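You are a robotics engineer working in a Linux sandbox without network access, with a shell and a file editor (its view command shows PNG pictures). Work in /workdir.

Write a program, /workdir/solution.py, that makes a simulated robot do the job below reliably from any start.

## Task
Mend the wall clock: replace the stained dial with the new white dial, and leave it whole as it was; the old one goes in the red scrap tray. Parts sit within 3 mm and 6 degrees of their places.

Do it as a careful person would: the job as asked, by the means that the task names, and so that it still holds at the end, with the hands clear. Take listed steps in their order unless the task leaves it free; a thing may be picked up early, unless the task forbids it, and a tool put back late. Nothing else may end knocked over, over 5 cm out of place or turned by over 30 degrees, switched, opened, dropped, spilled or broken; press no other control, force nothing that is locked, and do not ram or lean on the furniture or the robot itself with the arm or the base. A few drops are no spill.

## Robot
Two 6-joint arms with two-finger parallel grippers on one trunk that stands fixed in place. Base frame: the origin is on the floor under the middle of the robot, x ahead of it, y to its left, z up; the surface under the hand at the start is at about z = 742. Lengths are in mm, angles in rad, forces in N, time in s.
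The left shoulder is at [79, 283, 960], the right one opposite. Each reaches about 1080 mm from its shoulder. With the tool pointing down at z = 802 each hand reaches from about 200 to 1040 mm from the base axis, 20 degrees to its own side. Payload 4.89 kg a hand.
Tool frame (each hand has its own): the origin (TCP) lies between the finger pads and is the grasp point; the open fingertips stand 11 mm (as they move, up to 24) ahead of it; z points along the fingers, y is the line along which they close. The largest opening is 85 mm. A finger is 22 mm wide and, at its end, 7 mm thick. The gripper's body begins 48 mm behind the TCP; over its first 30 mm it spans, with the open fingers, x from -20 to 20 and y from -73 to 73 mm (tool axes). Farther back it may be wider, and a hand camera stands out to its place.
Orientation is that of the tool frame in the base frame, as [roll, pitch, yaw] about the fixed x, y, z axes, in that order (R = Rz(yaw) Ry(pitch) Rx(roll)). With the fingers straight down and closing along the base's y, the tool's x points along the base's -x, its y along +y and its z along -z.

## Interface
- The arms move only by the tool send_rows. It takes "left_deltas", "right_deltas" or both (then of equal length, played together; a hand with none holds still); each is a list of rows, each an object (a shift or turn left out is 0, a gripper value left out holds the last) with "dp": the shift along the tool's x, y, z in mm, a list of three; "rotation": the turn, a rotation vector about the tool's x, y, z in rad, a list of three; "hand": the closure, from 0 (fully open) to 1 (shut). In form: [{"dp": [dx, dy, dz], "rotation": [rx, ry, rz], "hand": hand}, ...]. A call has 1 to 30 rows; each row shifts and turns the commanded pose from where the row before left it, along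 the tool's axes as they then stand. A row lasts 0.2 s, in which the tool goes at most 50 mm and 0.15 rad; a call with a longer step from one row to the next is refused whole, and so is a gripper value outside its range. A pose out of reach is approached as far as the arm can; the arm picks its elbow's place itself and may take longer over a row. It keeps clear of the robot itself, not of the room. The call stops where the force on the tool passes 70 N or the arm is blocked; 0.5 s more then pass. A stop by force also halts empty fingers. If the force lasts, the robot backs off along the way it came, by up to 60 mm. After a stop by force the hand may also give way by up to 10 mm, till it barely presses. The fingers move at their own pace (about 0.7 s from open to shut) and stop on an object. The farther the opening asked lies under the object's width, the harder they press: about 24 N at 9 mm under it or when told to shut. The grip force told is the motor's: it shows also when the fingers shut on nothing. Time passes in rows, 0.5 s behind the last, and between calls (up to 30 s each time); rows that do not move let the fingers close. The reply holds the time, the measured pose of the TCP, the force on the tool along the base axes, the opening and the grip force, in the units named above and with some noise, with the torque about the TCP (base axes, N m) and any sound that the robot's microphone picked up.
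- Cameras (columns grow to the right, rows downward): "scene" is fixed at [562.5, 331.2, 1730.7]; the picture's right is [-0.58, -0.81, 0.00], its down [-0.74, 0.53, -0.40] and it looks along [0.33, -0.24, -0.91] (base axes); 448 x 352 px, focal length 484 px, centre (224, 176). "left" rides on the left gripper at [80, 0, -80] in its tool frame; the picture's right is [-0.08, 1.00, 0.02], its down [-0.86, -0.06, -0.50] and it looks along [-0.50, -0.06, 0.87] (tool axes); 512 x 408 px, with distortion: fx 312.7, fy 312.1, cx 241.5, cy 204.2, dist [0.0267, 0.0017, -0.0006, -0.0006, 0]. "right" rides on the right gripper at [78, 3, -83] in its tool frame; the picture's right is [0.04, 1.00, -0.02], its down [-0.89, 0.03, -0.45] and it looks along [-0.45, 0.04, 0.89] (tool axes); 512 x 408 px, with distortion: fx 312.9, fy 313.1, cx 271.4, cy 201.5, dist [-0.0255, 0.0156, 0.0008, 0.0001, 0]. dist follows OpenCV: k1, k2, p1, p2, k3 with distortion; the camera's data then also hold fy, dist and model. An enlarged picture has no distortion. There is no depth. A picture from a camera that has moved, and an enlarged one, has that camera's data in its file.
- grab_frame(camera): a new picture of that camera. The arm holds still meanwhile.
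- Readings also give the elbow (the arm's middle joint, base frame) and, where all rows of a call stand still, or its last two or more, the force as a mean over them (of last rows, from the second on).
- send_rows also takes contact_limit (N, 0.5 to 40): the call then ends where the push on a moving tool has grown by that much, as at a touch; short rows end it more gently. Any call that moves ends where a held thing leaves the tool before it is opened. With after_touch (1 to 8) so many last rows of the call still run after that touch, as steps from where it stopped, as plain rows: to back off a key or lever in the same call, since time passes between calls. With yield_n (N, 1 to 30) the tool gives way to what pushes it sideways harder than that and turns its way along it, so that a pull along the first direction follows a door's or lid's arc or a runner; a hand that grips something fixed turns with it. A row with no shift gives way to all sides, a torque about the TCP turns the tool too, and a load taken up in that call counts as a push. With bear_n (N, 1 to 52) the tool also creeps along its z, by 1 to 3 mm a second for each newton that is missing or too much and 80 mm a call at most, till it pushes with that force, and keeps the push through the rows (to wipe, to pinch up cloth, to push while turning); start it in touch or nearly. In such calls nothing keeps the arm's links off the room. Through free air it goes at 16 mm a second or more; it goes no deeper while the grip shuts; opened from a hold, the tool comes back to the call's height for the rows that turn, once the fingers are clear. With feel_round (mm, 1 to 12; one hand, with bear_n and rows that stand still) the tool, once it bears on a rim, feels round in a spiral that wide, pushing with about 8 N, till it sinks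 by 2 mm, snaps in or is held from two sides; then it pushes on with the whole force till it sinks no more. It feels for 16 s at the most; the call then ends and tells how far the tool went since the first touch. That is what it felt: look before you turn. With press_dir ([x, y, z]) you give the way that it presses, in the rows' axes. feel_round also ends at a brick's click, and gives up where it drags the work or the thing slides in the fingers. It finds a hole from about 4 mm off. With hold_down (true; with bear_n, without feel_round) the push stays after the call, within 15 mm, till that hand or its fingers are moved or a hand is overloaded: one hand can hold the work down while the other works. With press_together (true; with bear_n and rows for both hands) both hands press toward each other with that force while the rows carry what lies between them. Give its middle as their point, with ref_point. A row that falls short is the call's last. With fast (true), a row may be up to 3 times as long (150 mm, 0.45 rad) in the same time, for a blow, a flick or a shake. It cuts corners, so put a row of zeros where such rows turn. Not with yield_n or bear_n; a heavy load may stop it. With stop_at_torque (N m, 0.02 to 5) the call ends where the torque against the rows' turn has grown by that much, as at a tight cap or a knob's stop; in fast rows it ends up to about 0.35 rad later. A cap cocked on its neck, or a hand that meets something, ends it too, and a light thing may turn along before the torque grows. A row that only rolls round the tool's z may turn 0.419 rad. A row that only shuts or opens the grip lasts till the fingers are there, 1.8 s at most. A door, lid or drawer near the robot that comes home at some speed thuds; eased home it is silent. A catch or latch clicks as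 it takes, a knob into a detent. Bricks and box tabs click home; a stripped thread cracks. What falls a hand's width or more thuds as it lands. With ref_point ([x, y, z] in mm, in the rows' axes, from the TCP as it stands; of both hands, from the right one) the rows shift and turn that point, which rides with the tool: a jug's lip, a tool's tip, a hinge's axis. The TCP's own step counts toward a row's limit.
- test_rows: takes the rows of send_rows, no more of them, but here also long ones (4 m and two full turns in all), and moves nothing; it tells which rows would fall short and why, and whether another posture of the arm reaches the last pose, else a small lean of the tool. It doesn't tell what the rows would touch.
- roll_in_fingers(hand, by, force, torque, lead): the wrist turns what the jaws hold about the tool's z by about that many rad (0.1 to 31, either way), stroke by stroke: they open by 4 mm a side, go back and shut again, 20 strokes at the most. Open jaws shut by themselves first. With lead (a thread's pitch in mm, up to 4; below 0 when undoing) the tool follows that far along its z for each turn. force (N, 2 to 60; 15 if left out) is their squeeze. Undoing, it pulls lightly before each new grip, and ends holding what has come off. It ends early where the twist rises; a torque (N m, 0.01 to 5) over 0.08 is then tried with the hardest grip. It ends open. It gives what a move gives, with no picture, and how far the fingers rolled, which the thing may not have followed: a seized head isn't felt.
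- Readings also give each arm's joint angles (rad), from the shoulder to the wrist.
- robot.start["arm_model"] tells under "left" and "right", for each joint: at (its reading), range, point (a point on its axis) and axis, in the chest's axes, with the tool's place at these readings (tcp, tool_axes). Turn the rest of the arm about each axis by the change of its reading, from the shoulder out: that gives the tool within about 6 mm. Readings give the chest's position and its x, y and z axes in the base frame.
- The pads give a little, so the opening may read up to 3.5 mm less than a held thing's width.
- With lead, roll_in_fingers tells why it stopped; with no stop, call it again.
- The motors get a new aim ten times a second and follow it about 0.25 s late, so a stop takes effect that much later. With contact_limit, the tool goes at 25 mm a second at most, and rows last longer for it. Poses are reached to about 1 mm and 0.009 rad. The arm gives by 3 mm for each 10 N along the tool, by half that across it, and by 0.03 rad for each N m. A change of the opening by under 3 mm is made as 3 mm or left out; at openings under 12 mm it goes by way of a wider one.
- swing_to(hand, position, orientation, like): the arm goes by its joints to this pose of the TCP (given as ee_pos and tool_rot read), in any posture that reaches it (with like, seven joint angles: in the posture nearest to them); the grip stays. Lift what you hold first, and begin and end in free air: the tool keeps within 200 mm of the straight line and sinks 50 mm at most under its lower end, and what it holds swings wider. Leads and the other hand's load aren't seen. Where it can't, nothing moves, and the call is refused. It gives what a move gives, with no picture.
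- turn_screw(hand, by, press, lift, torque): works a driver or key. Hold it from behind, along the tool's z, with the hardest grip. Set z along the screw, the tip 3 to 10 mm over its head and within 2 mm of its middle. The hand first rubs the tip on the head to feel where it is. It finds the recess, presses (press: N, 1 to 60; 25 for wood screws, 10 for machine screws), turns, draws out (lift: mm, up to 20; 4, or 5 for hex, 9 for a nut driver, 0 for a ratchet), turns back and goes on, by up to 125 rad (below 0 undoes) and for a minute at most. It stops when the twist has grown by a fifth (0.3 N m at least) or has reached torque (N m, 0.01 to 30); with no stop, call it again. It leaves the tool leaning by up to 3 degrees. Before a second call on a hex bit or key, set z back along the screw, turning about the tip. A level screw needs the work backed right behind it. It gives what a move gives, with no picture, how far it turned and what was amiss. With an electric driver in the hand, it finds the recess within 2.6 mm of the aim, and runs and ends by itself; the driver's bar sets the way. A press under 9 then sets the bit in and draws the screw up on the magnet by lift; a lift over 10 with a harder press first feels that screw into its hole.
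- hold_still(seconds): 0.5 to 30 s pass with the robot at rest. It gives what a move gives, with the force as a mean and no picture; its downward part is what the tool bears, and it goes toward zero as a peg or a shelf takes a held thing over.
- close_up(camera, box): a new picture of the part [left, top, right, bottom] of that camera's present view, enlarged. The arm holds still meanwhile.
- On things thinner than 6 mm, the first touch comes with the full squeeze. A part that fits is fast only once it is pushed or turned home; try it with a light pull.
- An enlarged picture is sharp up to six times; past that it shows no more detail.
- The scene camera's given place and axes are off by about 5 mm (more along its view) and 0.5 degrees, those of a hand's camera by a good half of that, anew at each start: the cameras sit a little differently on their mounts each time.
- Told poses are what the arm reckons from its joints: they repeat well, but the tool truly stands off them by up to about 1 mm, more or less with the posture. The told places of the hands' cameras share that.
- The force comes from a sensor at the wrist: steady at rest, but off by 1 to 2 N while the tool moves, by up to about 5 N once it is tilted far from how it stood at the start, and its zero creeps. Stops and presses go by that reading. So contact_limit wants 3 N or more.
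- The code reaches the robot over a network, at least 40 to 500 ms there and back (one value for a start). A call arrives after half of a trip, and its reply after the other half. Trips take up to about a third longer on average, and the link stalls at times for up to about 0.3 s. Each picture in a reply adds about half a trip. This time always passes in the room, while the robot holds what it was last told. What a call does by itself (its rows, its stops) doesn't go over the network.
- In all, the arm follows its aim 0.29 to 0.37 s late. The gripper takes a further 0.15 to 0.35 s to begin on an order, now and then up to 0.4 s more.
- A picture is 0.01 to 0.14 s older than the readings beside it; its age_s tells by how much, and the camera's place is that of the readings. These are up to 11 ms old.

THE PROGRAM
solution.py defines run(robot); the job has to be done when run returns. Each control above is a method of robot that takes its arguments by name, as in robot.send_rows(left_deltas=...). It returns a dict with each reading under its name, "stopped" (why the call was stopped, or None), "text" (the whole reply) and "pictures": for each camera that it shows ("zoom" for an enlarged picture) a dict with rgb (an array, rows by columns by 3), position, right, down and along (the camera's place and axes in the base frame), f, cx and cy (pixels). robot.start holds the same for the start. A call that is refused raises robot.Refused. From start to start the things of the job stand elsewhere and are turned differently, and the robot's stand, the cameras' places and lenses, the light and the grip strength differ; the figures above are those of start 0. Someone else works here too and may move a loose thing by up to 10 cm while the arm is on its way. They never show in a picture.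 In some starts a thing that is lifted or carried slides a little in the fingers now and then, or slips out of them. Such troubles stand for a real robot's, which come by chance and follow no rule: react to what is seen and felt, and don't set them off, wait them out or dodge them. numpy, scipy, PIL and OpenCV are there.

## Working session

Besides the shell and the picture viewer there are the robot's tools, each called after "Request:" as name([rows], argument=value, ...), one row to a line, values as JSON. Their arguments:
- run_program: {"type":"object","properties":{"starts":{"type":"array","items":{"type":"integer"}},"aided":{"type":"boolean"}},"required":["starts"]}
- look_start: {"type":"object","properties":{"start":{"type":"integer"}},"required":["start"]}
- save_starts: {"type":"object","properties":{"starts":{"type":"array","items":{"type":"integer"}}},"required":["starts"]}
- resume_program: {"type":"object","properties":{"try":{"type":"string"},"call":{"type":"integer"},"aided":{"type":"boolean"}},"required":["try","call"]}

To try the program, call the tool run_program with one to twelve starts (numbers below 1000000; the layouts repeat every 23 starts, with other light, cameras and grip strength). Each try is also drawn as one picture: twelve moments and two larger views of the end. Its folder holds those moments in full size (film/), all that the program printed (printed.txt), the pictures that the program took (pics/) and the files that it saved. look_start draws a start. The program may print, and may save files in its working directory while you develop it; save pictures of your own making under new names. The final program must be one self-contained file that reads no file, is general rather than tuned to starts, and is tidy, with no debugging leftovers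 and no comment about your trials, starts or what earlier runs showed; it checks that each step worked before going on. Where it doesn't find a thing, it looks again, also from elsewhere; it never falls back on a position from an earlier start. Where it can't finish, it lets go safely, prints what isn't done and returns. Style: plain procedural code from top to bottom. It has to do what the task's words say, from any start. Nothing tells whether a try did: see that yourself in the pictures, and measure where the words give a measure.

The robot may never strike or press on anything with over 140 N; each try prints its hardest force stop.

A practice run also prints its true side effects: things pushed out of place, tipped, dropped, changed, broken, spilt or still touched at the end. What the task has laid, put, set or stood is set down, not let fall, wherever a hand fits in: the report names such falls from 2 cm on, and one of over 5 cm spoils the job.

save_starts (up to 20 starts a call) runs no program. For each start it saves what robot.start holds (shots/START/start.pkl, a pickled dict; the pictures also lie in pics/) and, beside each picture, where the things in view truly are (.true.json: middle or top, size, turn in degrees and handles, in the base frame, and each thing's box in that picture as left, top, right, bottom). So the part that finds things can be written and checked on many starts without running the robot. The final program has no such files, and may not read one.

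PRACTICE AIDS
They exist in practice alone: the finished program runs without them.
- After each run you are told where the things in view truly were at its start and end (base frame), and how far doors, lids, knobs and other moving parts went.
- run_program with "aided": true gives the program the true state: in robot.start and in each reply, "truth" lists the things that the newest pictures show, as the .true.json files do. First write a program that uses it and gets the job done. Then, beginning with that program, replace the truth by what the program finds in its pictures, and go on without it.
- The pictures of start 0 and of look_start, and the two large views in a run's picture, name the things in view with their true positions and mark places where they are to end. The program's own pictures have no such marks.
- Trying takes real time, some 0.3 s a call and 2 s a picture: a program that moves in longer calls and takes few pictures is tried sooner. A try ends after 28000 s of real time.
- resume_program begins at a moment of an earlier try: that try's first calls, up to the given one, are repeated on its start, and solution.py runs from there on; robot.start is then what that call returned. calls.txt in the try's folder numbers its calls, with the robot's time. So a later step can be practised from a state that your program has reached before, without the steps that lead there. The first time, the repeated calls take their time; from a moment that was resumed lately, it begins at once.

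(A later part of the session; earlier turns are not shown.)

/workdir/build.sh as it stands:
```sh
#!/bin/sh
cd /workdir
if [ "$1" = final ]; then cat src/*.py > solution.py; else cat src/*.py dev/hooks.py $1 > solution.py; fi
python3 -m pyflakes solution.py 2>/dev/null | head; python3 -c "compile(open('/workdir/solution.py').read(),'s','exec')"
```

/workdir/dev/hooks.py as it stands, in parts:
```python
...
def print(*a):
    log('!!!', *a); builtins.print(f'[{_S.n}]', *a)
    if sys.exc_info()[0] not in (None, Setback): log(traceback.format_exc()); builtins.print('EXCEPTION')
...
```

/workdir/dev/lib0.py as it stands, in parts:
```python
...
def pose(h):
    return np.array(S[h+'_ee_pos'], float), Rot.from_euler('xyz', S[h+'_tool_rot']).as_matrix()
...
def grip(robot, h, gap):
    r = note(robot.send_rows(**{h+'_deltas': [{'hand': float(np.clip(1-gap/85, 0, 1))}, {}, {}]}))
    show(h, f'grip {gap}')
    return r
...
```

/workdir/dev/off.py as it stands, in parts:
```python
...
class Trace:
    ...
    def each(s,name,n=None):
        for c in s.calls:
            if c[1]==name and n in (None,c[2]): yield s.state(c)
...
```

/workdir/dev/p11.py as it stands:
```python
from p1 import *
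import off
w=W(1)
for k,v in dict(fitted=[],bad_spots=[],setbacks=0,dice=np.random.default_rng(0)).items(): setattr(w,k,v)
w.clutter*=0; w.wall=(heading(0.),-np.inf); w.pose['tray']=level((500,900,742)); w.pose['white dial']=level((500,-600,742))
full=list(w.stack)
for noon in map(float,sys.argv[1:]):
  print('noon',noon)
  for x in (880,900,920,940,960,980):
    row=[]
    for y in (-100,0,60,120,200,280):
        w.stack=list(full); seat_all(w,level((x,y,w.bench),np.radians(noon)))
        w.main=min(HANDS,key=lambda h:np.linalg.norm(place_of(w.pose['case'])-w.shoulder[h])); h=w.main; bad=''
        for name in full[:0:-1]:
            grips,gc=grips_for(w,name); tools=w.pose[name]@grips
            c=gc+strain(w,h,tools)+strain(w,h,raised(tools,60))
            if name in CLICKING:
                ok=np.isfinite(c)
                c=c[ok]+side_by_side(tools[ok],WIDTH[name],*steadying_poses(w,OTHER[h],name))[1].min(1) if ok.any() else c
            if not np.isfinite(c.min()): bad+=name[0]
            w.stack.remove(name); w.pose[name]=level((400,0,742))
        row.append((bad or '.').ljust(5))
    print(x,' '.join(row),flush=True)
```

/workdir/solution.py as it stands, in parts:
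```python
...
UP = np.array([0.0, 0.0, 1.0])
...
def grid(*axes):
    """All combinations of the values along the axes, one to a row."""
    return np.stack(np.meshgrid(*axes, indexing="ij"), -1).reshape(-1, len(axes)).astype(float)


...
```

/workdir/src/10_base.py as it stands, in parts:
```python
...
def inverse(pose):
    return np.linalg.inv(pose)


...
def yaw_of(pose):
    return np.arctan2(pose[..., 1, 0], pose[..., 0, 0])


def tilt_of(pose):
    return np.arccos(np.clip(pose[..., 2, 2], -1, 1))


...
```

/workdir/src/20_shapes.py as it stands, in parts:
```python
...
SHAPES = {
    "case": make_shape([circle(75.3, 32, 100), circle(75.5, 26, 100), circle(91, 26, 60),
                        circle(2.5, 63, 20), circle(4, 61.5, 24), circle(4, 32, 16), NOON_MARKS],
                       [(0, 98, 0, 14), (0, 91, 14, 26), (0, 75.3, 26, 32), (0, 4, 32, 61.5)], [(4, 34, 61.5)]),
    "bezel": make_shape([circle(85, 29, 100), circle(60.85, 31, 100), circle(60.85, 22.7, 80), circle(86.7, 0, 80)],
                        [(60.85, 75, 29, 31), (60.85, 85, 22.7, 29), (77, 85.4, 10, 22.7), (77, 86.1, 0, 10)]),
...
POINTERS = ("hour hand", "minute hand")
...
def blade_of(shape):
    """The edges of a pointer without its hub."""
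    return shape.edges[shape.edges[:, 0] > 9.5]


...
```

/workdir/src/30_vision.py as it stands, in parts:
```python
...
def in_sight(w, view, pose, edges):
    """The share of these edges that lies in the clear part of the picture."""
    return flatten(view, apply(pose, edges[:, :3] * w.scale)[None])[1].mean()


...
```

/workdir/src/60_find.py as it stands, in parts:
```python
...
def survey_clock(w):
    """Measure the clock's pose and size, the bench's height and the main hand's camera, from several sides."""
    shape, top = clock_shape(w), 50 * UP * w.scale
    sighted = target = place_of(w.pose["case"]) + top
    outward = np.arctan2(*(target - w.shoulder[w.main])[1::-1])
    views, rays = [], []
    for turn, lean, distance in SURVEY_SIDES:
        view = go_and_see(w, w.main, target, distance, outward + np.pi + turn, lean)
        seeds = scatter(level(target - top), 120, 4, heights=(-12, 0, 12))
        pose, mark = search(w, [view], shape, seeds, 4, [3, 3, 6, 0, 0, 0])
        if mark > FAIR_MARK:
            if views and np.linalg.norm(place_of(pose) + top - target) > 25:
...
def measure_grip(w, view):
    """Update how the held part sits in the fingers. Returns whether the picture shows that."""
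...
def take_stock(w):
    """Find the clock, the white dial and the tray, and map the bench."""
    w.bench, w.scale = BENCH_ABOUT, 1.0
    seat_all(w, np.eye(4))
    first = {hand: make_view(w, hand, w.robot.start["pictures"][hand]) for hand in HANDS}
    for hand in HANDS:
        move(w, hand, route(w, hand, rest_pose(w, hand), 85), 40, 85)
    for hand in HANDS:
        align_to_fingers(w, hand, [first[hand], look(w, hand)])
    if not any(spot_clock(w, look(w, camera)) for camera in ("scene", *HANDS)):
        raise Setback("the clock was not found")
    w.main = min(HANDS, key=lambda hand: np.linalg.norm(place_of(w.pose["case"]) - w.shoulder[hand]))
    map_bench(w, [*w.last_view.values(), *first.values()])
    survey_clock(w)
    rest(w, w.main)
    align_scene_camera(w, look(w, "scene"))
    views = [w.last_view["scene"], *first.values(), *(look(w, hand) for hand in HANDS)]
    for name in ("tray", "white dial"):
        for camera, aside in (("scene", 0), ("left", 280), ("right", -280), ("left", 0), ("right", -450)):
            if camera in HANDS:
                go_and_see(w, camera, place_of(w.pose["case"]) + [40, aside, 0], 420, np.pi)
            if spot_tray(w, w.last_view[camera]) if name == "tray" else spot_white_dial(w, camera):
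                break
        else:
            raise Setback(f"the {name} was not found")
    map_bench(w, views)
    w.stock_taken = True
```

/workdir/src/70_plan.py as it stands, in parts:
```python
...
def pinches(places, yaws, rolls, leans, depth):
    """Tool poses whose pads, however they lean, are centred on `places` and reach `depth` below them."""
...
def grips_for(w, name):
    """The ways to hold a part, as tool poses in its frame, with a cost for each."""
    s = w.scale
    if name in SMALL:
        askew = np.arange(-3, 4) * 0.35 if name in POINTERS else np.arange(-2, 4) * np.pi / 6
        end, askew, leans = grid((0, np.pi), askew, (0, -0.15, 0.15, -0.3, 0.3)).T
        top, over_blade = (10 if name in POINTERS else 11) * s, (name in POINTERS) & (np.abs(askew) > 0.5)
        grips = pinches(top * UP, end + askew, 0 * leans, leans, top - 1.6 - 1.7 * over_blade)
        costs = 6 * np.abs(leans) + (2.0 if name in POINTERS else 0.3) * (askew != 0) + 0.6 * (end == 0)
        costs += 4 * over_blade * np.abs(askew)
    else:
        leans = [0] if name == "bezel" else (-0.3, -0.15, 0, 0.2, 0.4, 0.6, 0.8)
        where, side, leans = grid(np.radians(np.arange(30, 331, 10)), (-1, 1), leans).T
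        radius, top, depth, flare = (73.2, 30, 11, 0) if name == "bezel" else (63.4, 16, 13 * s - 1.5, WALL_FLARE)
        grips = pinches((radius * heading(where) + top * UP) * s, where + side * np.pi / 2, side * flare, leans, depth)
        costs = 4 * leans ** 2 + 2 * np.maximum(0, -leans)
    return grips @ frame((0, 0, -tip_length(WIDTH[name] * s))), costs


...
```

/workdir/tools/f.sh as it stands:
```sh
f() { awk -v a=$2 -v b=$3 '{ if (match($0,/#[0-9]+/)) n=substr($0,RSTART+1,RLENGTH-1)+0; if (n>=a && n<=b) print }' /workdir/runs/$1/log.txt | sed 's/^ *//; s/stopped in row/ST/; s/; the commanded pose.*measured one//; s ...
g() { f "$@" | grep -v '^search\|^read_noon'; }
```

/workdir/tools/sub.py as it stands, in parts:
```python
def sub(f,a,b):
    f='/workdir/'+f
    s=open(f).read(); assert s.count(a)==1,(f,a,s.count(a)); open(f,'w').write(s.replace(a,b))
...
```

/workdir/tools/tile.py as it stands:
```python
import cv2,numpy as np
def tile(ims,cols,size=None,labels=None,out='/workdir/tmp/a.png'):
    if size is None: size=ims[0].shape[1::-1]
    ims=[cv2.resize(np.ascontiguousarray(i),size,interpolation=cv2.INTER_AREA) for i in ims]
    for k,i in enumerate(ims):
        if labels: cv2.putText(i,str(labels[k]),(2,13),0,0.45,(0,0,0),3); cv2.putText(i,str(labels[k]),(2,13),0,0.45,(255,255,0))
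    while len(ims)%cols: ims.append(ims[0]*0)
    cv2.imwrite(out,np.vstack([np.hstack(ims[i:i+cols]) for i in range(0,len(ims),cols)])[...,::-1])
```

Request:
run_program(starts=[69,70,71,74], aided=true)

```text
start 69: the program ran to its end; ended at 598 s after 304 calls; force stops 0; side effects: none; picture: runs/023_start69/film.png
truly, at the start (base frame, mm): clock case middle [869.0, 41.0, 775.0], turned -99.0 degrees; white dial middle [885.0, -181.0, 750.0], turned 91.0 degrees; hour hand middle [852.0, 30.0, 784.0], turned 171.0 degrees; minute hand middle [878.0, 40.0, 794.0], turned -99.0 degrees; brass hand cap middle [854.0, 44.0, 808.0], turned -99.0 degrees; cream bezel middle [854.0, 44.0, 786.0], turned -99.0 degrees; stained dial middle [859.0, 43.0, 784.0], turned -99.0 degrees; scrap top [914.0, 304.0, 746.0], turned -104.0 degrees; fern stamp middle [794.0, -415.0, 754.0], turned -44.0 degrees; green paint sample middle [648.0, -467.0, 761.0], turned -127.0 degrees; blue paint sample middle [655.0, -545.0, 761.0], turned -51.0 degrees
truly, at the end (base frame, mm): clock case middle [868.0, 42.0, 775.0], turned -98.0 degrees; white dial middle [858.0, 43.0, 784.0], turned -98.0 degrees; hour hand middle [854.0, 30.0, 804.0], turned -175.0 degrees; minute hand middle [711.0, -163.0, 747.0], turned -98.0 degrees; brass hand cap middle [747.0, -88.0, 750.0], turned -97.0 degrees; cream bezel middle [689.0, 201.0, 759.0], turned -99.0 degrees; stained dial middle [920.0, 317.0, 754.0], turned -65.0 degrees; scrap top [914.0, 304.0, 746.0], turned -104.0 degrees; green paint sample middle [648.0, -467.0, 761.0], turned -127.0 degrees
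[173] Setback: the hour hand is not to be seen in the fingers
[195] Setback: the hour hand is not to be seen in the fingers
[216] Setback: the hour hand is not to be seen in the fingers
[237] Setback: the hour hand is not to be seen in the fingers
[258] Setback: the hour hand is not to be seen in the fingers
[279] Setback: the hour hand is not to be seen in the fingers
[300] Setback: the hour hand is not to be seen in the fingers
[300] Stopped: there were too many setbacks. Not done: hour hand to the bench, hour hand to the clock, minute hand to the clock, cap to the clock, bezel to the clock.

start 70: the program ran to its end; ended at 611 s after 288 calls; force stops 0; side effects: none; picture: runs/023_start70/film.png
truly, at the start (base frame, mm): clock case middle [904.0, 160.0, 774.0], turned -110.0 degrees; white dial middle [896.0, 497.0, 749.0], turned 150.0 degrees; hour hand middle [885.0, 151.0, 782.0], turned 160.0 degrees; minute hand middle [912.0, 157.0, 793.0], turned -110.0 degrees; brass hand cap middle [890.0, 165.0, 806.0], turned -110.0 degrees; cream bezel middle [890.0, 165.0, 785.0], turned -110.0 degrees; stained dial middle [894.0, 163.0, 782.0], turned -110.0 degrees; scrap top [875.0, -155.0, 745.0], turned -85.0 degrees; green paint sample middle [764.0, -296.0, 760.0], turned -60.0 degrees; red scrap tray middle [875.0, -155.0, 753.0], turned -85.0 degrees; blue paint sample middle [759.0, -453.0, 760.0], turned -102.0 degrees
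truly, at the end (base frame, mm): clock case middle [905.0, 160.0, 774.0], turned -109.0 degrees; white dial middle [896.0, 163.0, 782.0], turned -109.0 degrees; hour hand middle [886.0, 152.0, 782.0], turned 161.0 degrees; minute hand middle [913.0, 157.0, 793.0], turned -109.0 degrees; brass hand cap middle [891.0, 165.0, 806.0], turned -108.0 degrees; cream bezel middle [891.0, 165.0, 785.0], turned -109.0 degrees; stained dial middle [881.0, -155.0, 753.0], turned -63.0 degrees; scrap top [875.0, -155.0, 745.0], turned -85.0 degrees
truly, parts that move: brown carton left bottom flap turns from 90 (shut) to 0 (open) degrees: 0 at the start, 0 to 0 on the way, 0 at the end; brown carton front bottom flap turns from 90 (shut) to 0 (open) degrees: 0 at the start, 0 to 0 on the way, 0 at the end
[286] The clock is mended and the stained dial lies in the tray.

start 71: the program ran to its end; ended at 837 s after 382 calls; force stops 0; side effects: none; picture: runs/023_start71/film.png
truly, at the start (base frame, mm): clock case middle [835.0, -49.0, 777.0], turned -99.0 degrees; white dial middle [767.0, -277.0, 755.0], turned 170.0 degrees; hour hand middle [819.0, -60.0, 786.0], turned 171.0 degrees; minute hand middle [843.0, -51.0, 795.0], turned -99.0 degrees; brass hand cap middle [821.0, -47.0, 808.0], turned -99.0 degrees; cream bezel middle [821.0, -47.0, 788.0], turned -99.0 degrees; stained dial middle [825.0, -48.0, 786.0], turned -99.0 degrees; scrap top [943.0, 232.0, 751.0], turned -94.0 degrees; green paint sample middle [617.0, -455.0, 769.0], turned -136.0 degrees; fern stamp middle [723.0, -507.0, 759.0], turned -64.0 degrees
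truly, at the end (base frame, mm): clock case middle [835.0, -49.0, 777.0], turned -99.0 degrees; white dial middle [825.0, -48.0, 786.0], turned -99.0 degrees; hour hand middle [819.0, -60.0, 786.0], turned 171.0 degrees; minute hand middle [842.0, -51.0, 795.0], turned -100.0 degrees; brass hand cap middle [821.0, -47.0, 808.0], turned -99.0 degrees; cream bezel middle [821.0, -47.0, 788.0], turned -99.0 degrees; stained dial middle [943.0, 240.0, 759.0], turned -84.0 degrees; scrap top [943.0, 232.0, 751.0], turned -94.0 degrees; green paint sample middle [617.0, -455.0, 769.0], turned -136.0 degrees
[171] Setback: the hour hand is not to be seen in the fingers
[192] Setback: the hour hand is not to be seen in the fingers
[236] Setback: the minute hand is not to be seen in the fingers
[257] Setback: the minute hand is not to be seen in the fingers
[278] Setback: the minute hand is not to be seen in the fingers
[380] The clock is mended and the stained dial lies in the tray.

start 74: the program ran to its end; ended at 744 s after 403 calls; force stops 0; side effects: none; picture: runs/023_start74/film.png
truly, at the start (base frame, mm): clock case middle [782.0, 162.0, 766.0], turned -100.0 degrees; white dial middle [986.0, -15.0, 744.0], turned 113.0 degrees; hour hand middle [766.0, 152.0, 774.0], turned 170.0 degrees; minute hand middle [789.0, 161.0, 784.0], turned -100.0 degrees; brass hand cap middle [769.0, 165.0, 796.0], turned -100.0 degrees; cream bezel middle [769.0, 165.0, 776.0], turned -100.0 degrees; stained dial middle [773.0, 164.0, 774.0], turned -100.0 degrees; scrap top [787.0, 432.0, 740.0], turned -116.0 degrees; green paint sample middle [717.0, -319.0, 757.0], turned -76.0 degrees; fern stamp middle [861.0, -281.0, 749.0], turned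 -10.0 degrees; blue paint sample middle [728.0, -414.0, 757.0], turned -42.0 degrees; red scrap tray middle [787.0, 432.0, 748.0], turned -116.0 degrees
truly, at the end (base frame, mm): clock case middle [782.0, 162.0, 766.0], turned -99.0 degrees; white dial middle [773.0, 163.0, 774.0], turned -98.0 degrees; hour hand middle [767.0, 151.0, 774.0], turned 172.0 degrees; minute hand middle [790.0, 164.0, 784.0], turned -91.0 degrees; brass hand cap middle [880.0, 284.0, 743.0], turned -101.0 degrees; cream bezel middle [724.0, -40.0, 751.0], turned -100.0 degrees; stained dial middle [794.0, 436.0, 748.0], turned -76.0 degrees; scrap top [787.0, 432.0, 740.0], turned -116.0 degrees; green paint sample middle [717.0, -319.0, 757.0], turned -76.0 degrees
[162] Setback: the hour hand is not to be seen in the fingers
[184] Setback: the hour hand is not to be seen in the fingers
[205] Setback: the hour hand is not to be seen in the fingers
[227] Setback: the hour hand is not to be seen in the fingers
[269] Setback: the minute hand is not to be seen in the fingers
[290] Setback: the minute hand is not to be seen in the fingers
[314] Setback: the minute hand is not to be seen in the fingers
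[336] Setback: the minute hand is not to be seen in the fingers
[357] Setback: the minute hand is not to be seen in the fingers
[378] Setback: the minute hand is not to be seen in the fingers
[399] Setback: the minute hand is not to be seen in the fingers
[399] Stopped: there were too many setbacks. Not done: minute hand to the bench, minute hand to the clock, cap to the clock, bezel to the clock.
```

```bash
cd /workdir && cat > dev/q1.py <<'E'
from off import *
ims=[];lab=[]
for s in (69,70,71,74):
    T=Trace(f'023_start{s}'); row=[]
    for k,(w,view) in enumerate(x[-2:] if len(x)>2 else x for x in T.each('measure_grip')):
        if w.held not in POINTERS: continue
        g=w.grip.copy(); ok=measure_grip(w,view)
        row.append(f"{w.held[0]}{np.degrees(yaw_of(g)):.0f}/{np.arcsin(g[2,0]):.1f}:{'ok' if ok else 'NO'}({in_sight(w,view,w.pose[w.held],blade_of(SHAPES[w.held])):.1f})")
    print(s,' '.join(row))
E
sed -n '/class Trace/,/^def /p' dev/off.py | head -40
```

```text
class Trace:
    def __init__(s, d):
        d='/workdir/runs/'+d; f=open(d+'/trace.pkl','rb'); s.views={}; s.calls=[]
        while True:
            try: r=pickle.load(f)
            except Exception: break
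            if r[0]=='view': s.views[r[1]]=r
            else: s.calls.append(r)
    def view(s,i,pose=None,clear=None):
        r=s.views[i]; dec=lambda b:cv2.imdecode(np.frombuffer(b,np.uint8),-1).astype(np.float32)
        v=SimpleNamespace(**r[4],rgb=dec(r[5]),clear=dec(clear or r[7])/255,fields={}); v.n=r[2]; v.camera=r[3]; v.truth=r[6]
        if pose is not None: v.pose=pose
        return v
    def heavy(s,x):
        if isinstance(x,tuple) and len(x) and isinstance(x[0],str) and x[0]=='view': return s.view(*x[1:])
        if isinstance(x,tuple) and len(x) and isinstance(x[0],str) and x[0]=='packed': return cv2.imdecode(np.frombuffer(x[1],np.uint8),-1).astype(float)
        if isinstance(x,list): return [s.heavy(v) for v in x]
        if isinstance(x,dict): return {k:s.heavy(v) for k,v in x.items()}
        return x.copy() if isinstance(x,np.ndarray) else x
    def state(s,c):
        w=SimpleNamespace(**s.heavy(c[3])); w.n=c[2]; w.trace=s
        return (w,*s.heavy(c[4]))
    def each(s,name,n=None):
        for c in s.calls:
            if c[1]==name and n in (None,c[2]): yield s.state(c)
    def at(s,name,n=None): return next(s.each(name,n))
def _next(w,zoom):
```

```bash
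cd /workdir/dev && python3 q1.py; . ../tools/f.sh; g 023_start74 395 410 | cut -c1-200
```

```text
69 m40/0.3:ok(1.0) h120/0.3:NO(0.0) h120/0.3:NO(0.0) h120/0.3:NO(0.0) h120/0.3:NO(0.0) h120/0.3:NO(0.0) h120/0.3:NO(0.0) h120/0.3:NO(0.0) h120/0.3:NO(0.0) h120/0.3:NO(0.0) h120/0.3:NO(0.0) h120/0.3:NO(0.0) h120/0.3:NO(0.0) h120/0.3:NO(0.0) h119/0.3:NO(0.0)
70 m-40/0.3:ok(0.9) h60/0.3:ok(0.7) h69/0.3:ok(0.7) h60/0.3:ok(0.6) m-40/0.3:ok(0.9)
71 m140/0.3:NO(0.1) h-120/0.3:NO(0.0) h-120/0.3:NO(0.0) h-120/0.3:NO(0.0) h-120/0.3:NO(0.0) h-120/0.3:NO(0.0) h60/0.3:ok(0.6) m140/0.3:NO(0.1) m140/0.3:NO(0.1) m140/0.3:NO(0.1) m140/0.3:NO(0.1) m140/0.3:NO(0.0) m140/0.3:NO(0.0) m120/0.3:ok(0.4) m110/0.3:ok(0.4)
74 m-140/0.3:NO(0.1) h120/0.3:NO(0.0) h120/0.3:NO(0.0) h120/0.3:NO(0.0) h120/0.3:NO(0.0) h120/0.3:NO(0.0) h120/0.3:NO(0.0) h120/0.3:NO(0.0) h120/0.3:NO(0.0) h120/0.3:NO(0.0) h-60/0.3:ok(0.7) m-140/0.3:NO(0.1) m-140/0.3:NO(0.1) m-140/0.3:NO(0.1) m-140/0.3:NO(0.1) m-139/0.3:NO(0.1) m-139/0.3:NO(0.1) m-140/0.3:NO(0.1) m-140/0.3:NO(0.1) m-140/0.3:NO(0.1) m-140/0.3:NO(0.1) m-140/0.3:NO(0.1) m-140/0.3:NO(0.1) m-140/0.3:NO(0.1)
#395 t=728 l 7r p=[918.0,349.5,785.3] F=[-1.4,-0.8,-0.1] gap=16.8/75 
-- mount
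-- line_up
#396 t=730 l 3r p=[918.3,349.5,804.4] F=[-1.7,-1.2,0.4] gap=16.8/75 
#397 t=733 l 11r p=[775.1,166.3,849.0] F=[-0.7,-0.8,1.1] gap=16.8/75 
measure_grip False minute hand at [769.32 163.39 819.98] yaw -8.0 tilt 0.0 ERR [-0.34 -0.23 0.98] yaw -1.0 truetilt 0 intool [-2.58 0.68 29.63]
!!! Setback: the minute hand is not to be seen in the fingers
!!! Stopped: there were too many setbacks. Not done: minute hand to the bench,minute hand to the clock,cap to the clock,bezel to the clock.
#400 t=737 l 23r {lim4} p=[775.0,166.7,823.2] F=[-1.8,-0.2,1.7] gap=16.8/75 ST 9 
#401 t=738 l 2r p=[775.0,166.6,823.4] F=[-0.7,-1.0,1.1] gap=31.2/0 
#402 t=743 l 17r p=[429.0,269.5,1060.7] F=[0.0,0.2,0.4] gap=31.2/0 
#403 t=744 r 2r p=[429.5,-269.3,1062.0] F=[0.0,-0.1,1.0] gap=63.2/0 
END t=743.9 cpu=36 views=130
```

```bash
cd /workdir && cat > tmp/e.py <<'E'
import sys; sys.path.insert(0,'tools')
from sub import *
sub('src/70_plan.py', '''        costs += 4 * over_blade * np.abs(askew)
''', '''        # A finger that stands over the blade hides it, unless the blade points to the camera's side.
        costs[over_blade] += np.where(end == 0, 4 * np.abs(askew), np.inf)[over_blade]
''')
sub('src/60_find.py','sighted = target = ','target = ')
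E
python3 tmp/e.py; grep -n "rest_pose" src/*.py | wc -l; sed -i 's/rest_pose(w, /rest_pose(/g' src/*.py; grep -n "rest_pose" dev/*.py | head -3; cat > dev/q2.py <<'E'
from off import *
import collections,os
C=collections.defaultdict(list)
for d in sorted(glob.glob('/workdir/runs/02[0-2]_*')):
    T=Trace(os.path.basename(d))
    for w,view in T.each('measure_grip'):
        if w.held not in POINTERS or tilt_of(w.grip)<2.7: continue
        g=w.grip.copy(); pose=view.tool@inverse(g)
        C[w.held[0],int(round(abs(np.degrees(yaw_of(g)))/20)*20),round(np.arcsin(g[2,0])/.15)].append(in_sight(w,view,pose,blade_of(SHAPES[w.held])))
for k in sorted(C): print(k,len(C[k]),np.min(C[k]).round(2),np.mean(C[k]).round(2))
E
cd dev; python3 q2.py; python3 p11.py -20; grep -c "measure_grip.*False" ../runs/022*/log.txt
```

```text
6
('h', 0, 0) 3 1.0 1.0
('h', 20, -1) 1 1.0 1.0
('h', 60, 0) 1 0.78 0.78
('h', 80, 0) 1 0.52 0.52
('h', 160, 0) 1 0.88 0.88
('h', 180, 0) 34 1.0 1.0
('h', 180, 1) 1 0.82 0.82
('m', 140, -1) 1 0.03 0.03
('m', 180, -2) 1 1.0 1.0
('m', 180, 0) 41 1.0 1.0
noon -20.0
880 .     .     .     .     .     .    
900 .     .     .     .     .     b    
920 .     .     .     .     .     bc   
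940 .     ch    .     .     .     bc   
960 .     bcmh  c     .     b     bc   
980 bc    bcmh  bcmh  bc    bc    bc   
../runs/022_start48/log.txt:0
../runs/022_start50/log.txt:0
../runs/022_start51/log.txt:0
../runs/022_start53/log.txt:1
../runs/022_start54/log.txt:0
../runs/022_start55/log.txt:0
../runs/022_start56/log.txt:0
../runs/022_start57/log.txt:1
```

```bash
cd /workdir/dev && cat > q3.py <<'E'
from off import *
for d in ('022_start48','022_start50','022_start51'):
    T=Trace(d)
    w,view=next(x for x in T.each('measure_grip') if x[0].held=='minute hand')
    view=w.last_view[w.holder]
    for name in POINTERS:
        g,c=grips_for(w,name); v=np.array([in_sight(w,view,view.tool@inverse(x),blade_of(SHAPES[name])) for x in g])
        print(d,w.holder,name,'min over leans',v.reshape(2,7,5).min(2).round(1).tolist())
E
python3 q3.py
```

```text
022_start48 right hour hand min over leans [[0.7, 0.9, 1.0, 1.0, 1.0, 0.9, 0.7], [0.0, 0.1, 0.6, 1.0, 0.6, 0.1, 0.0]]
022_start48 right minute hand min over leans [[0.8, 1.0, 1.0, 1.0, 1.0, 1.0, 0.8], [0.0, 0.0, 0.4, 1.0, 0.5, 0.0, 0.0]]
022_start50 left hour hand min over leans [[0.7, 0.9, 1.0, 1.0, 1.0, 0.9, 0.7], [0.0, 0.1, 0.6, 1.0, 0.6, 0.1, 0.0]]
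022_start50 left minute hand min over leans [[0.8, 1.0, 1.0, 1.0, 1.0, 1.0, 0.8], [0.0, 0.0, 0.5, 1.0, 0.4, 0.0, 0.1]]
022_start51 left hour hand min over leans [[0.6, 0.9, 1.0, 1.0, 1.0, 0.9, 0.6], [0.0, 0.1, 0.6, 1.0, 0.6, 0.1, 0.0]]
022_start51 left minute hand min over leans [[0.8, 1.0, 1.0, 1.0, 1.0, 0.9, 0.8], [0.0, 0.0, 0.5, 1.0, 0.3, 0.0, 0.1]]
```

```bash
cd /workdir && cat > tmp/e.py <<'E'
import sys,re; sys.path.insert(0,'tools')
s=open('src/70_plan.py').read()
a=s.index('        askew = np.arange(-3, 4) * 0.35'); b=s.index('    else:\n        leans = [0] if name')
s=s[:a]+'''        # A pointer is held so that the camera sees its blade, and fingers that stand over the blade stop short of it.
        yaws = np.r_[np.arange(-3, 4) * 0.35, np.pi] if name in POINTERS else np.arange(-5, 7) * np.pi / 6
        yaws, leans = grid(yaws, (0, -0.15, 0.15, -0.3, 0.3)).T
        top, askew = (10 if name in POINTERS else 11) * s, np.abs(np.sin(yaws))
        over_blade = (name in POINTERS) & (askew > 0.5)
        grips = pinches(top * UP, yaws, 0 * leans, leans, top - 1.6 - 1.7 * over_blade)
        costs = 6 * np.abs(leans) + (5.5 if name in POINTERS else 0.4) * askew + over_blade + 0.6 * (np.cos(yaws) > 0)
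'''+s[b:]
open('src/70_plan.py','w').write(s)
E
python3 tmp/e.py; ./build.sh final; awk 'length>120' solution.py; cd dev; python3 p11.py -20 > ../tmp/a.txt & python3 p11.py 20 > ../tmp/b.txt; wait; cat ../tmp/a.txt ../tmp/b.txt
```

```text
noon -20.0
880 .     .     .     .     .     .    
900 .     .     .     .     .     b    
920 .     .     .     .     .     bc   
940 .     ch    .     .     .     bc   
960 .     bcmh  c     .     b     bc   
980 bc    bcmh  bcmh  bc    bc    bc   
noon 20.0
880 .     .     .     .     .     .    
900 .     .     .     .     .     b    
920 .     .     .     .     .     bc   
940 .     .     .     .     .     bc   
960 .     bcmh  .     c     b     bc   
980 bch   bcmh  bcmh  bc    bc    bc   
```

Request:
run_program(starts=[92,93,94,95,96,97,98,99,100,101,102,103])

```text
start 92: the program ran to its end; ended at 487 s after 261 calls; force stops 0; side effects: none; picture: runs/024_start92/film.png
truly, at the start (base frame, mm): clock case middle [869.0, 41.0, 775.0], turned -99.0 degrees; white dial middle [885.0, -181.0, 750.0], turned 91.0 degrees; hour hand middle [852.0, 30.0, 784.0], turned 171.0 degrees; minute hand middle [878.0, 40.0, 794.0], turned -99.0 degrees; brass hand cap middle [854.0, 44.0, 808.0], turned -99.0 degrees; cream bezel middle [854.0, 44.0, 786.0], turned -99.0 degrees; stained dial middle [859.0, 43.0, 784.0], turned -99.0 degrees; scrap top [914.0, 304.0, 746.0], turned -104.0 degrees; red scrap tray middle [914.0, 304.0, 755.0], turned -104.0 degrees
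truly, at the end (base frame, mm): clock case middle [869.0, 42.0, 775.0], turned -98.0 degrees; white dial middle [858.0, 44.0, 784.0], turned -99.0 degrees; hour hand middle [852.0, 30.0, 784.0], turned 171.0 degrees; minute hand middle [877.0, 40.0, 794.0], turned -99.0 degrees; brass hand cap middle [854.0, 43.0, 809.0], turned -99.0 degrees; cream bezel middle [854.0, 44.0, 786.0], turned -99.0 degrees; stained dial middle [921.0, 316.0, 754.0], turned -65.0 degrees; scrap top [914.0, 304.0, 746.0], turned -104.0 degrees; green paint sample middle [648.0, -467.0, 761.0], turned -127.0 degrees
The clock is mended and the stained dial lies in the tray.

start 93: the program ran to its end; ended at 588 s after 294 calls; force stops 0; side effects: none; picture: runs/024_start93/film.png
truly, at the start (base frame, mm): clock case middle [904.0, 160.0, 774.0], turned -110.0 degrees; white dial middle [896.0, 497.0, 749.0], turned 150.0 degrees; hour hand middle [885.0, 151.0, 782.0], turned 160.0 degrees; minute hand middle [912.0, 157.0, 793.0], turned -110.0 degrees; brass hand cap middle [890.0, 165.0, 806.0], turned -110.0 degrees; cream bezel middle [890.0, 165.0, 785.0], turned -110.0 degrees; stained dial middle [894.0, 163.0, 782.0], turned -110.0 degrees; scrap top [875.0, -155.0, 745.0], turned -85.0 degrees; green paint sample middle [764.0, -296.0, 760.0], turned -60.0 degrees; red scrap tray middle [875.0, -155.0, 753.0], turned -85.0 degrees; blue paint sample middle [759.0, -453.0, 760.0], turned -102.0 degrees; fern stamp middle [904.0, -325.0, 753.0], turned 19.0 degrees
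truly, at the end (base frame, mm): clock case middle [903.0, 161.0, 774.0], turned -109.0 degrees; white dial middle [893.0, 164.0, 782.0], turned -109.0 degrees; hour hand middle [885.0, 152.0, 782.0], turned 162.0 degrees; minute hand middle [911.0, 158.0, 793.0], turned -109.0 degrees; brass hand cap middle [889.0, 166.0, 806.0], turned -108.0 degrees; cream bezel middle [889.0, 166.0, 785.0], turned -111.0 degrees; stained dial middle [880.0, -157.0, 753.0], turned -55.0 degrees; scrap top [875.0, -155.0, 745.0], turned -85.0 degrees
truly, parts that move: brown carton left bottom flap turns from 90 (shut) to 0 (open) degrees: 0 at the start, 0 to 0 on the way, 0 at the end; brown carton front bottom flap turns from 90 (shut) to 0 (open) degrees: 0 at the start, 0 to 0 on the way, 0 at the end
The clock is mended and the stained dial lies in the tray.

start 94: the program ran to its end; ended at 608 s after 320 calls; force stops 0; side effects: none; picture: runs/024_start94/film.png
truly, at the start (base frame, mm): clock case middle [835.0, -49.0, 777.0], turned -99.0 degrees; white dial middle [767.0, -277.0, 755.0], turned 170.0 degrees; hour hand middle [819.0, -60.0, 786.0], turned 171.0 degrees; minute hand middle [843.0, -51.0, 795.0], turned -99.0 degrees; brass hand cap middle [821.0, -47.0, 808.0], turned -99.0 degrees; cream bezel middle [821.0, -47.0, 788.0], turned -99.0 degrees; stained dial middle [825.0, -48.0, 786.0], turned -99.0 degrees; scrap top [943.0, 232.0, 751.0], turned -94.0 degrees; green paint sample middle [617.0, -455.0, 769.0], turned -136.0 degrees; fern stamp middle [723.0, -507.0, 759.0], turned -64.0 degrees; red scrap tray middle [943.0, 232.0, 759.0], turned -94.0 degrees
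truly, at the end (base frame, mm): clock case middle [834.0, -51.0, 777.0], turned -100.0 degrees; white dial middle [824.0, -49.0, 786.0], turned -100.0 degrees; hour hand middle [817.0, -61.0, 786.0], turned 170.0 degrees; minute hand middle [841.0, -52.0, 795.0], turned -100.0 degrees; brass hand cap middle [820.0, -48.0, 808.0], turned -101.0 degrees; cream bezel middle [820.0, -48.0, 788.0], turned -108.0 degrees; stained dial middle [946.0, 243.0, 759.0], turned -84.0 degrees; scrap top [943.0, 232.0, 751.0], turned -94.0 degrees; green paint sample middle [617.0, -455.0, 769.0], turned -136.0 degrees
Setback: the fingers missed the hour hand
Setback: stopped in row 4 (right hand): the held thing left the tool; the commanded pose is now the measured one
The clock is mended and the stained dial lies in the tray.

start 95: the program ran to its end; ended at 507 s after 266 calls; force stops 0; side effects: none; picture: runs/024_start95/film.png
truly, at the start (base frame, mm): clock case middle [862.0, 135.0, 761.0], turned -116.0 degrees; white dial middle [844.0, -112.0, 738.0], turned -142.0 degrees; hour hand middle [843.0, 130.0, 769.0], turned 154.0 degrees; minute hand middle [869.0, 132.0, 779.0], turned -116.0 degrees; brass hand cap middle [849.0, 141.0, 791.0], turned -116.0 degrees; cream bezel middle [849.0, 141.0, 771.0], turned -116.0 degrees; stained dial middle [853.0, 139.0, 769.0], turned -116.0 degrees; scrap top [912.0, 439.0, 735.0], turned -96.0 degrees; green paint sample middle [744.0, -295.0, 752.0], turned -30.0 degrees
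truly, at the end (base frame, mm): clock case middle [862.0, 135.0, 761.0], turned -116.0 degrees; white dial middle [853.0, 139.0, 769.0], turned -116.0 degrees; hour hand middle [844.0, 129.0, 769.0], turned 155.0 degrees; minute hand middle [869.0, 132.0, 779.0], turned -116.0 degrees; brass hand cap middle [849.0, 141.0, 791.0], turned -116.0 degrees; cream bezel middle [849.0, 141.0, 771.0], turned -117.0 degrees; stained dial middle [915.0, 446.0, 742.0], turned -135.0 degrees; scrap top [912.0, 439.0, 735.0], turned -96.0 degrees; blue paint sample middle [671.0, -426.0, 752.0], turned -37.0 degrees; green paint sample middle [744.0, -295.0, 752.0], turned -30.0 degrees
The clock is mended and the stained dial lies in the tray.

start 96: the program ran to its end; ended at 580 s after 300 calls; force stops 0; side effects: none; picture: runs/024_start96/film.png
truly, at the start (base frame, mm): clock case middle [856.0, 131.0, 772.0], turned -82.0 degrees; white dial middle [905.0, -155.0, 747.0], turned 100.0 degrees; hour hand middle [843.0, 115.0, 781.0], turned -172.0 degrees; minute hand middle [864.0, 132.0, 792.0], turned -82.0 degrees; brass hand cap middle [841.0, 129.0, 806.0], turned -82.0 degrees; cream bezel middle [841.0, 129.0, 783.0], turned -82.0 degrees; stained dial middle [845.0, 129.0, 781.0], turned -82.0 degrees; scrap top [909.0, 462.0, 743.0], turned -98.0 degrees; green paint sample middle [749.0, -346.0, 760.0], turned -74.0 degrees; red scrap tray middle [909.0, 462.0, 751.0], turned -98.0 degrees
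truly, at the end (base frame, mm): clock case middle [855.0, 132.0, 772.0], turned -81.0 degrees; white dial middle [844.0, 131.0, 781.0], turned -81.0 degrees; hour hand middle [842.0, 116.0, 781.0], turned -171.0 degrees; minute hand middle [863.0, 134.0, 792.0], turned -81.0 degrees; brass hand cap middle [839.0, 130.0, 806.0], turned -81.0 degrees; cream bezel middle [839.0, 130.0, 783.0], turned -81.0 degrees; stained dial middle [915.0, 476.0, 751.0], turned -58.0 degrees; scrap top [909.0, 462.0, 743.0], turned -98.0 degrees; green paint sample middle [749.0, -346.0, 760.0], turned -74.0 degrees
truly, parts that move: brown carton left top flap turns from 90 (shut) to 0 (open) degrees: 0 at the start, 0 to 0 on the way, 0 at the end; brown carton left wall turns from 90 (shut) to 0 (open) degrees: 2 at the start, 2 to 2 on the way, 2 at the end; brown carton front top flap turns from 90 (shut) to 0 (open) degrees: 0 at the start, 0 to 0 on the way, 0 at the end
The clock is mended and the stained dial lies in the tray.

start 97: the program ran to its end; ended at 504 s after 262 calls; force stops 0; side effects: none; picture: runs/024_start97/film.png
truly, at the start (base frame, mm): clock case middle [782.0, 162.0, 766.0], turned -100.0 degrees; white dial middle [986.0, -15.0, 744.0], turned 113.0 degrees; hour hand middle [766.0, 152.0, 774.0], turned 170.0 degrees; minute hand middle [789.0, 161.0, 784.0], turned -100.0 degrees; brass hand cap middle [769.0, 165.0, 796.0], turned -100.0 degrees; cream bezel middle [769.0, 165.0, 776.0], turned -100.0 degrees; stained dial middle [773.0, 164.0, 774.0], turned -100.0 degrees; scrap top [787.0, 432.0, 740.0], turned -116.0 degrees; green paint sample middle [717.0, -319.0, 757.0], turned -76.0 degrees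; red scrap tray middle [787.0, 432.0, 748.0], turned -116.0 degrees
truly, at the end (base frame, mm): clock case middle [782.0, 162.0, 766.0], turned -100.0 degrees; white dial middle [773.0, 163.0, 774.0], turned -99.0 degrees; hour hand middle [767.0, 152.0, 774.0], turned 171.0 degrees; minute hand middle [790.0, 161.0, 784.0], turned -99.0 degrees; brass hand cap middle [769.0, 164.0, 796.0], turned -105.0 degrees; cream bezel middle [769.0, 164.0, 776.0], turned -101.0 degrees; stained dial middle [792.0, 438.0, 748.0], turned -76.0 degrees; scrap top [787.0, 432.0, 740.0], turned -116.0 degrees; green paint sample middle [717.0, -319.0, 757.0], turned -76.0 degrees
The clock is mended and the stained dial lies in the tray.

start 98: the program ran to its end; ended at 504 s after 273 calls; force stops 0; side effects: none; picture: runs/024_start98/film.png
truly, at the start (base frame, mm): clock case middle [817.0, 121.0, 763.0], turned -94.0 degrees; white dial middle [831.0, -143.0, 739.0], turned 54.0 degrees; hour hand middle [802.0, 109.0, 771.0], turned 176.0 degrees; minute hand middle [825.0, 121.0, 781.0], turned -94.0 degrees; brass hand cap middle [803.0, 122.0, 794.0], turned -94.0 degrees; cream bezel middle [803.0, 122.0, 773.0], turned -94.0 degrees; stained dial middle [807.0, 122.0, 771.0], turned -94.0 degrees; scrap top [861.0, 385.0, 736.0], turned -76.0 degrees; green paint sample middle [725.0, -343.0, 752.0], turned -35.0 degrees
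truly, at the end (base frame, mm): clock case middle [816.0, 123.0, 763.0], turned -93.0 degrees; white dial middle [806.0, 123.0, 771.0], turned -92.0 degrees; hour hand middle [801.0, 110.0, 771.0], turned 178.0 degrees; minute hand middle [824.0, 123.0, 781.0], turned -92.0 degrees; brass hand cap middle [802.0, 123.0, 794.0], turned -91.0 degrees; cream bezel middle [802.0, 123.0, 773.0], turned -93.0 degrees; stained dial middle [858.0, 396.0, 744.0], turned -66.0 degrees; scrap top [861.0, 385.0, 736.0], turned -76.0 degrees; green paint sample middle [725.0, -343.0, 752.0], turned -35.0 degrees
truly, parts that move: brown carton left bottom flap turns from 90 (shut) to 0 (open) degrees: 0 at the start, 0 to 0 on the way, 0 at the end
The clock is mended and the stained dial lies in the tray.

start 99: the program ran to its end; ended at 621 s after 289 calls; force stops 0; side effects: none; picture: runs/024_start99/film.png
truly, at the start (base frame, mm): clock case middle [863.0, 170.0, 774.0], turned -82.0 degrees; white dial middle [960.0, -95.0, 749.0], turned -52.0 degrees; hour hand middle [849.0, 153.0, 783.0], turned -172.0 degrees; minute hand middle [871.0, 171.0, 794.0], turned -82.0 degrees; brass hand cap middle [847.0, 167.0, 808.0], turned -82.0 degrees; cream bezel middle [847.0, 167.0, 785.0], turned -82.0 degrees; stained dial middle [852.0, 168.0, 783.0], turned -82.0 degrees; scrap top [889.0, 409.0, 744.0], turned -95.0 degrees
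truly, at the end (base frame, mm): clock case middle [863.0, 169.0, 774.0], turned -82.0 degrees; white dial middle [852.0, 168.0, 783.0], turned -82.0 degrees; hour hand middle [849.0, 153.0, 783.0], turned -172.0 degrees; minute hand middle [871.0, 171.0, 794.0], turned -82.0 degrees; brass hand cap middle [847.0, 167.0, 808.0], turned -86.0 degrees; cream bezel middle [847.0, 167.0, 785.0], turned -82.0 degrees; stained dial middle [893.0, 413.0, 752.0], turned -54.0 degrees; scrap top [889.0, 409.0, 744.0], turned -95.0 degrees
The clock is mended and the stained dial lies in the tray.

start 100: the program ran to its end; ended at 498 s after 278 calls; force stops 0; side effects: none; picture: runs/024_start100/film.png
truly, at the start (base frame, mm): clock case middle [818.0, 169.0, 768.0], turned -96.0 degrees; white dial middle [881.0, -100.0, 743.0], turned 30.0 degrees; hour hand middle [801.0, 156.0, 777.0], turned 174.0 degrees; minute hand middle [826.0, 168.0, 788.0], turned -96.0 degrees; brass hand cap middle [803.0, 170.0, 802.0], turned -96.0 degrees; cream bezel middle [803.0, 170.0, 779.0], turned -96.0 degrees; stained dial middle [807.0, 170.0, 777.0], turned -96.0 degrees; scrap top [842.0, 459.0, 739.0], turned -80.0 degrees; green paint sample middle [718.0, -333.0, 757.0], turned -35.0 degrees; red scrap tray middle [842.0, 459.0, 747.0], turned -80.0 degrees
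truly, at the end (base frame, mm): clock case middle [818.0, 177.0, 768.0], turned -95.0 degrees; white dial middle [807.0, 178.0, 777.0], turned -94.0 degrees; hour hand middle [801.0, 164.0, 777.0], turned 175.0 degrees; minute hand middle [826.0, 177.0, 788.0], turned -94.0 degrees; brass hand cap middle [803.0, 179.0, 802.0], turned -94.0 degrees; cream bezel middle [803.0, 179.0, 779.0], turned -94.0 degrees; stained dial middle [837.0, 474.0, 747.0], turned -70.0 degrees; scrap top [842.0, 459.0, 739.0], turned -80.0 degrees; green paint sample middle [718.0, -333.0, 757.0], turned -35.0 degrees
The clock is mended and the stained dial lies in the tray.

start 101: the program ran to its end; ended at 532 s after 283 calls; force stops 0; side effects: none; picture: runs/024_start101/film.png
truly, at the start (base frame, mm): clock case middle [752.0, 225.0, 779.0], turned -86.0 degrees; white dial middle [862.0, 33.0, 755.0], turned -141.0 degrees; hour hand middle [738.0, 211.0, 787.0], turned -176.0 degrees; minute hand middle [760.0, 226.0, 797.0], turned -86.0 degrees; brass hand cap middle [737.0, 224.0, 810.0], turned -86.0 degrees; cream bezel middle [737.0, 224.0, 789.0], turned -86.0 degrees; stained dial middle [741.0, 225.0, 787.0], turned -86.0 degrees; scrap top [807.0, 468.0, 751.0], turned -87.0 degrees; green paint sample middle [735.0, -187.0, 766.0], turned -47.0 degrees; fern stamp middle [845.0, -180.0, 760.0], turned -6.0 degrees; blue paint sample middle [770.0, -363.0, 766.0], turned -133.0 degrees
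truly, at the end (base frame, mm): clock case middle [751.0, 225.0, 779.0], turned -86.0 degrees; white dial middle [741.0, 224.0, 787.0], turned -86.0 degrees; hour hand middle [738.0, 210.0, 787.0], turned -175.0 degrees; minute hand middle [759.0, 226.0, 797.0], turned -85.0 degrees; brass hand cap middle [737.0, 224.0, 810.0], turned -85.0 degrees; cream bezel middle [737.0, 224.0, 789.0], turned -90.0 degrees; stained dial middle [808.0, 481.0, 759.0], turned -46.0 degrees; scrap top [807.0, 468.0, 751.0], turned -87.0 degrees; green paint sample middle [735.0, -187.0, 766.0], turned -47.0 degrees
Setback: stopped in row 7 (left hand): the held thing left the tool; the commanded pose is now the measured one
The clock is mended and the stained dial lies in the tray.

start 102: the program ran to its end; ended at 524 s after 290 calls; force stops 0; side effects: none; picture: runs/024_start102/film.png
truly, at the start (base frame, mm): clock case middle [736.0, 257.0, 768.0], turned -76.0 degrees; white dial middle [974.0, 75.0, 746.0], turned 38.0 degrees; hour hand middle [725.0, 241.0, 777.0], turned -166.0 degrees; minute hand middle [743.0, 259.0, 786.0], turned -76.0 degrees; brass hand cap middle [722.0, 254.0, 798.0], turned -76.0 degrees; cream bezel middle [722.0, 254.0, 779.0], turned -76.0 degrees; stained dial middle [726.0, 255.0, 777.0], turned -76.0 degrees; scrap top [737.0, 553.0, 743.0], turned -89.0 degrees; green paint sample middle [719.0, -209.0, 759.0], turned -127.0 degrees; red scrap tray middle [737.0, 553.0, 751.0], turned -89.0 degrees
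truly, at the end (base frame, mm): clock case middle [735.0, 257.0, 768.0], turned -76.0 degrees; white dial middle [726.0, 254.0, 777.0], turned -76.0 degrees; hour hand middle [725.0, 241.0, 777.0], turned -166.0 degrees; minute hand middle [743.0, 259.0, 786.0], turned -76.0 degrees; brass hand cap middle [722.0, 253.0, 798.0], turned -77.0 degrees; cream bezel middle [722.0, 253.0, 779.0], turned -76.0 degrees; stained dial middle [736.0, 566.0, 750.0], turned -50.0 degrees; scrap top [737.0, 553.0, 743.0], turned -89.0 degrees; green paint sample middle [719.0, -209.0, 759.0], turned -127.0 degrees
truly, parts that move: brown carton left bottom flap turns from 90 (shut) to 0 (open) degrees: 0 at the start, 0 to 0 on the way, 0 at the end
The clock is mended and the stained dial lies in the tray.

start 103: the program ran to its end; ended at 495 s after 264 calls; force stops 0; side effects: none; picture: runs/024_start103/film.png
truly, at the start (base frame, mm): clock case middle [820.0, 248.0, 779.0], turned -75.0 degrees; white dial middle [752.0, -31.0, 755.0], turned 128.0 degrees; hour hand middle [809.0, 232.0, 787.0], turned -165.0 degrees; minute hand middle [828.0, 250.0, 797.0], turned -75.0 degrees; brass hand cap middle [806.0, 245.0, 810.0], turned -75.0 degrees; cream bezel middle [806.0, 245.0, 789.0], turned -75.0 degrees; stained dial middle [810.0, 246.0, 787.0], turned -75.0 degrees; scrap top [775.0, 489.0, 751.0], turned -99.0 degrees; green paint sample middle [678.0, -217.0, 769.0], turned -69.0 degrees; blue paint sample middle [638.0, -334.0, 769.0], turned -66.0 degrees; fern stamp middle [746.0, -309.0, 759.0], turned 36.0 degrees
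truly, at the end (base frame, mm): clock case middle [819.0, 250.0, 779.0], turned -75.0 degrees; white dial middle [809.0, 248.0, 787.0], turned -75.0 degrees; hour hand middle [809.0, 234.0, 787.0], turned -164.0 degrees; minute hand middle [826.0, 253.0, 797.0], turned -74.0 degrees; brass hand cap middle [805.0, 246.0, 810.0], turned -75.0 degrees; cream bezel middle [805.0, 246.0, 789.0], turned -75.0 degrees; stained dial middle [780.0, 501.0, 759.0], turned -49.0 degrees; scrap top [775.0, 489.0, 751.0], turned -99.0 degrees; blue paint sample middle [638.0, -334.0, 769.0], turned -66.0 degrees; green paint sample middle [678.0, -217.0, 769.0], turned -69.0 degrees; fern stamp middle [746.0, -309.0, 759.0], turned 36.0 degrees
The clock is mended and the stained dial lies in the tray.
```

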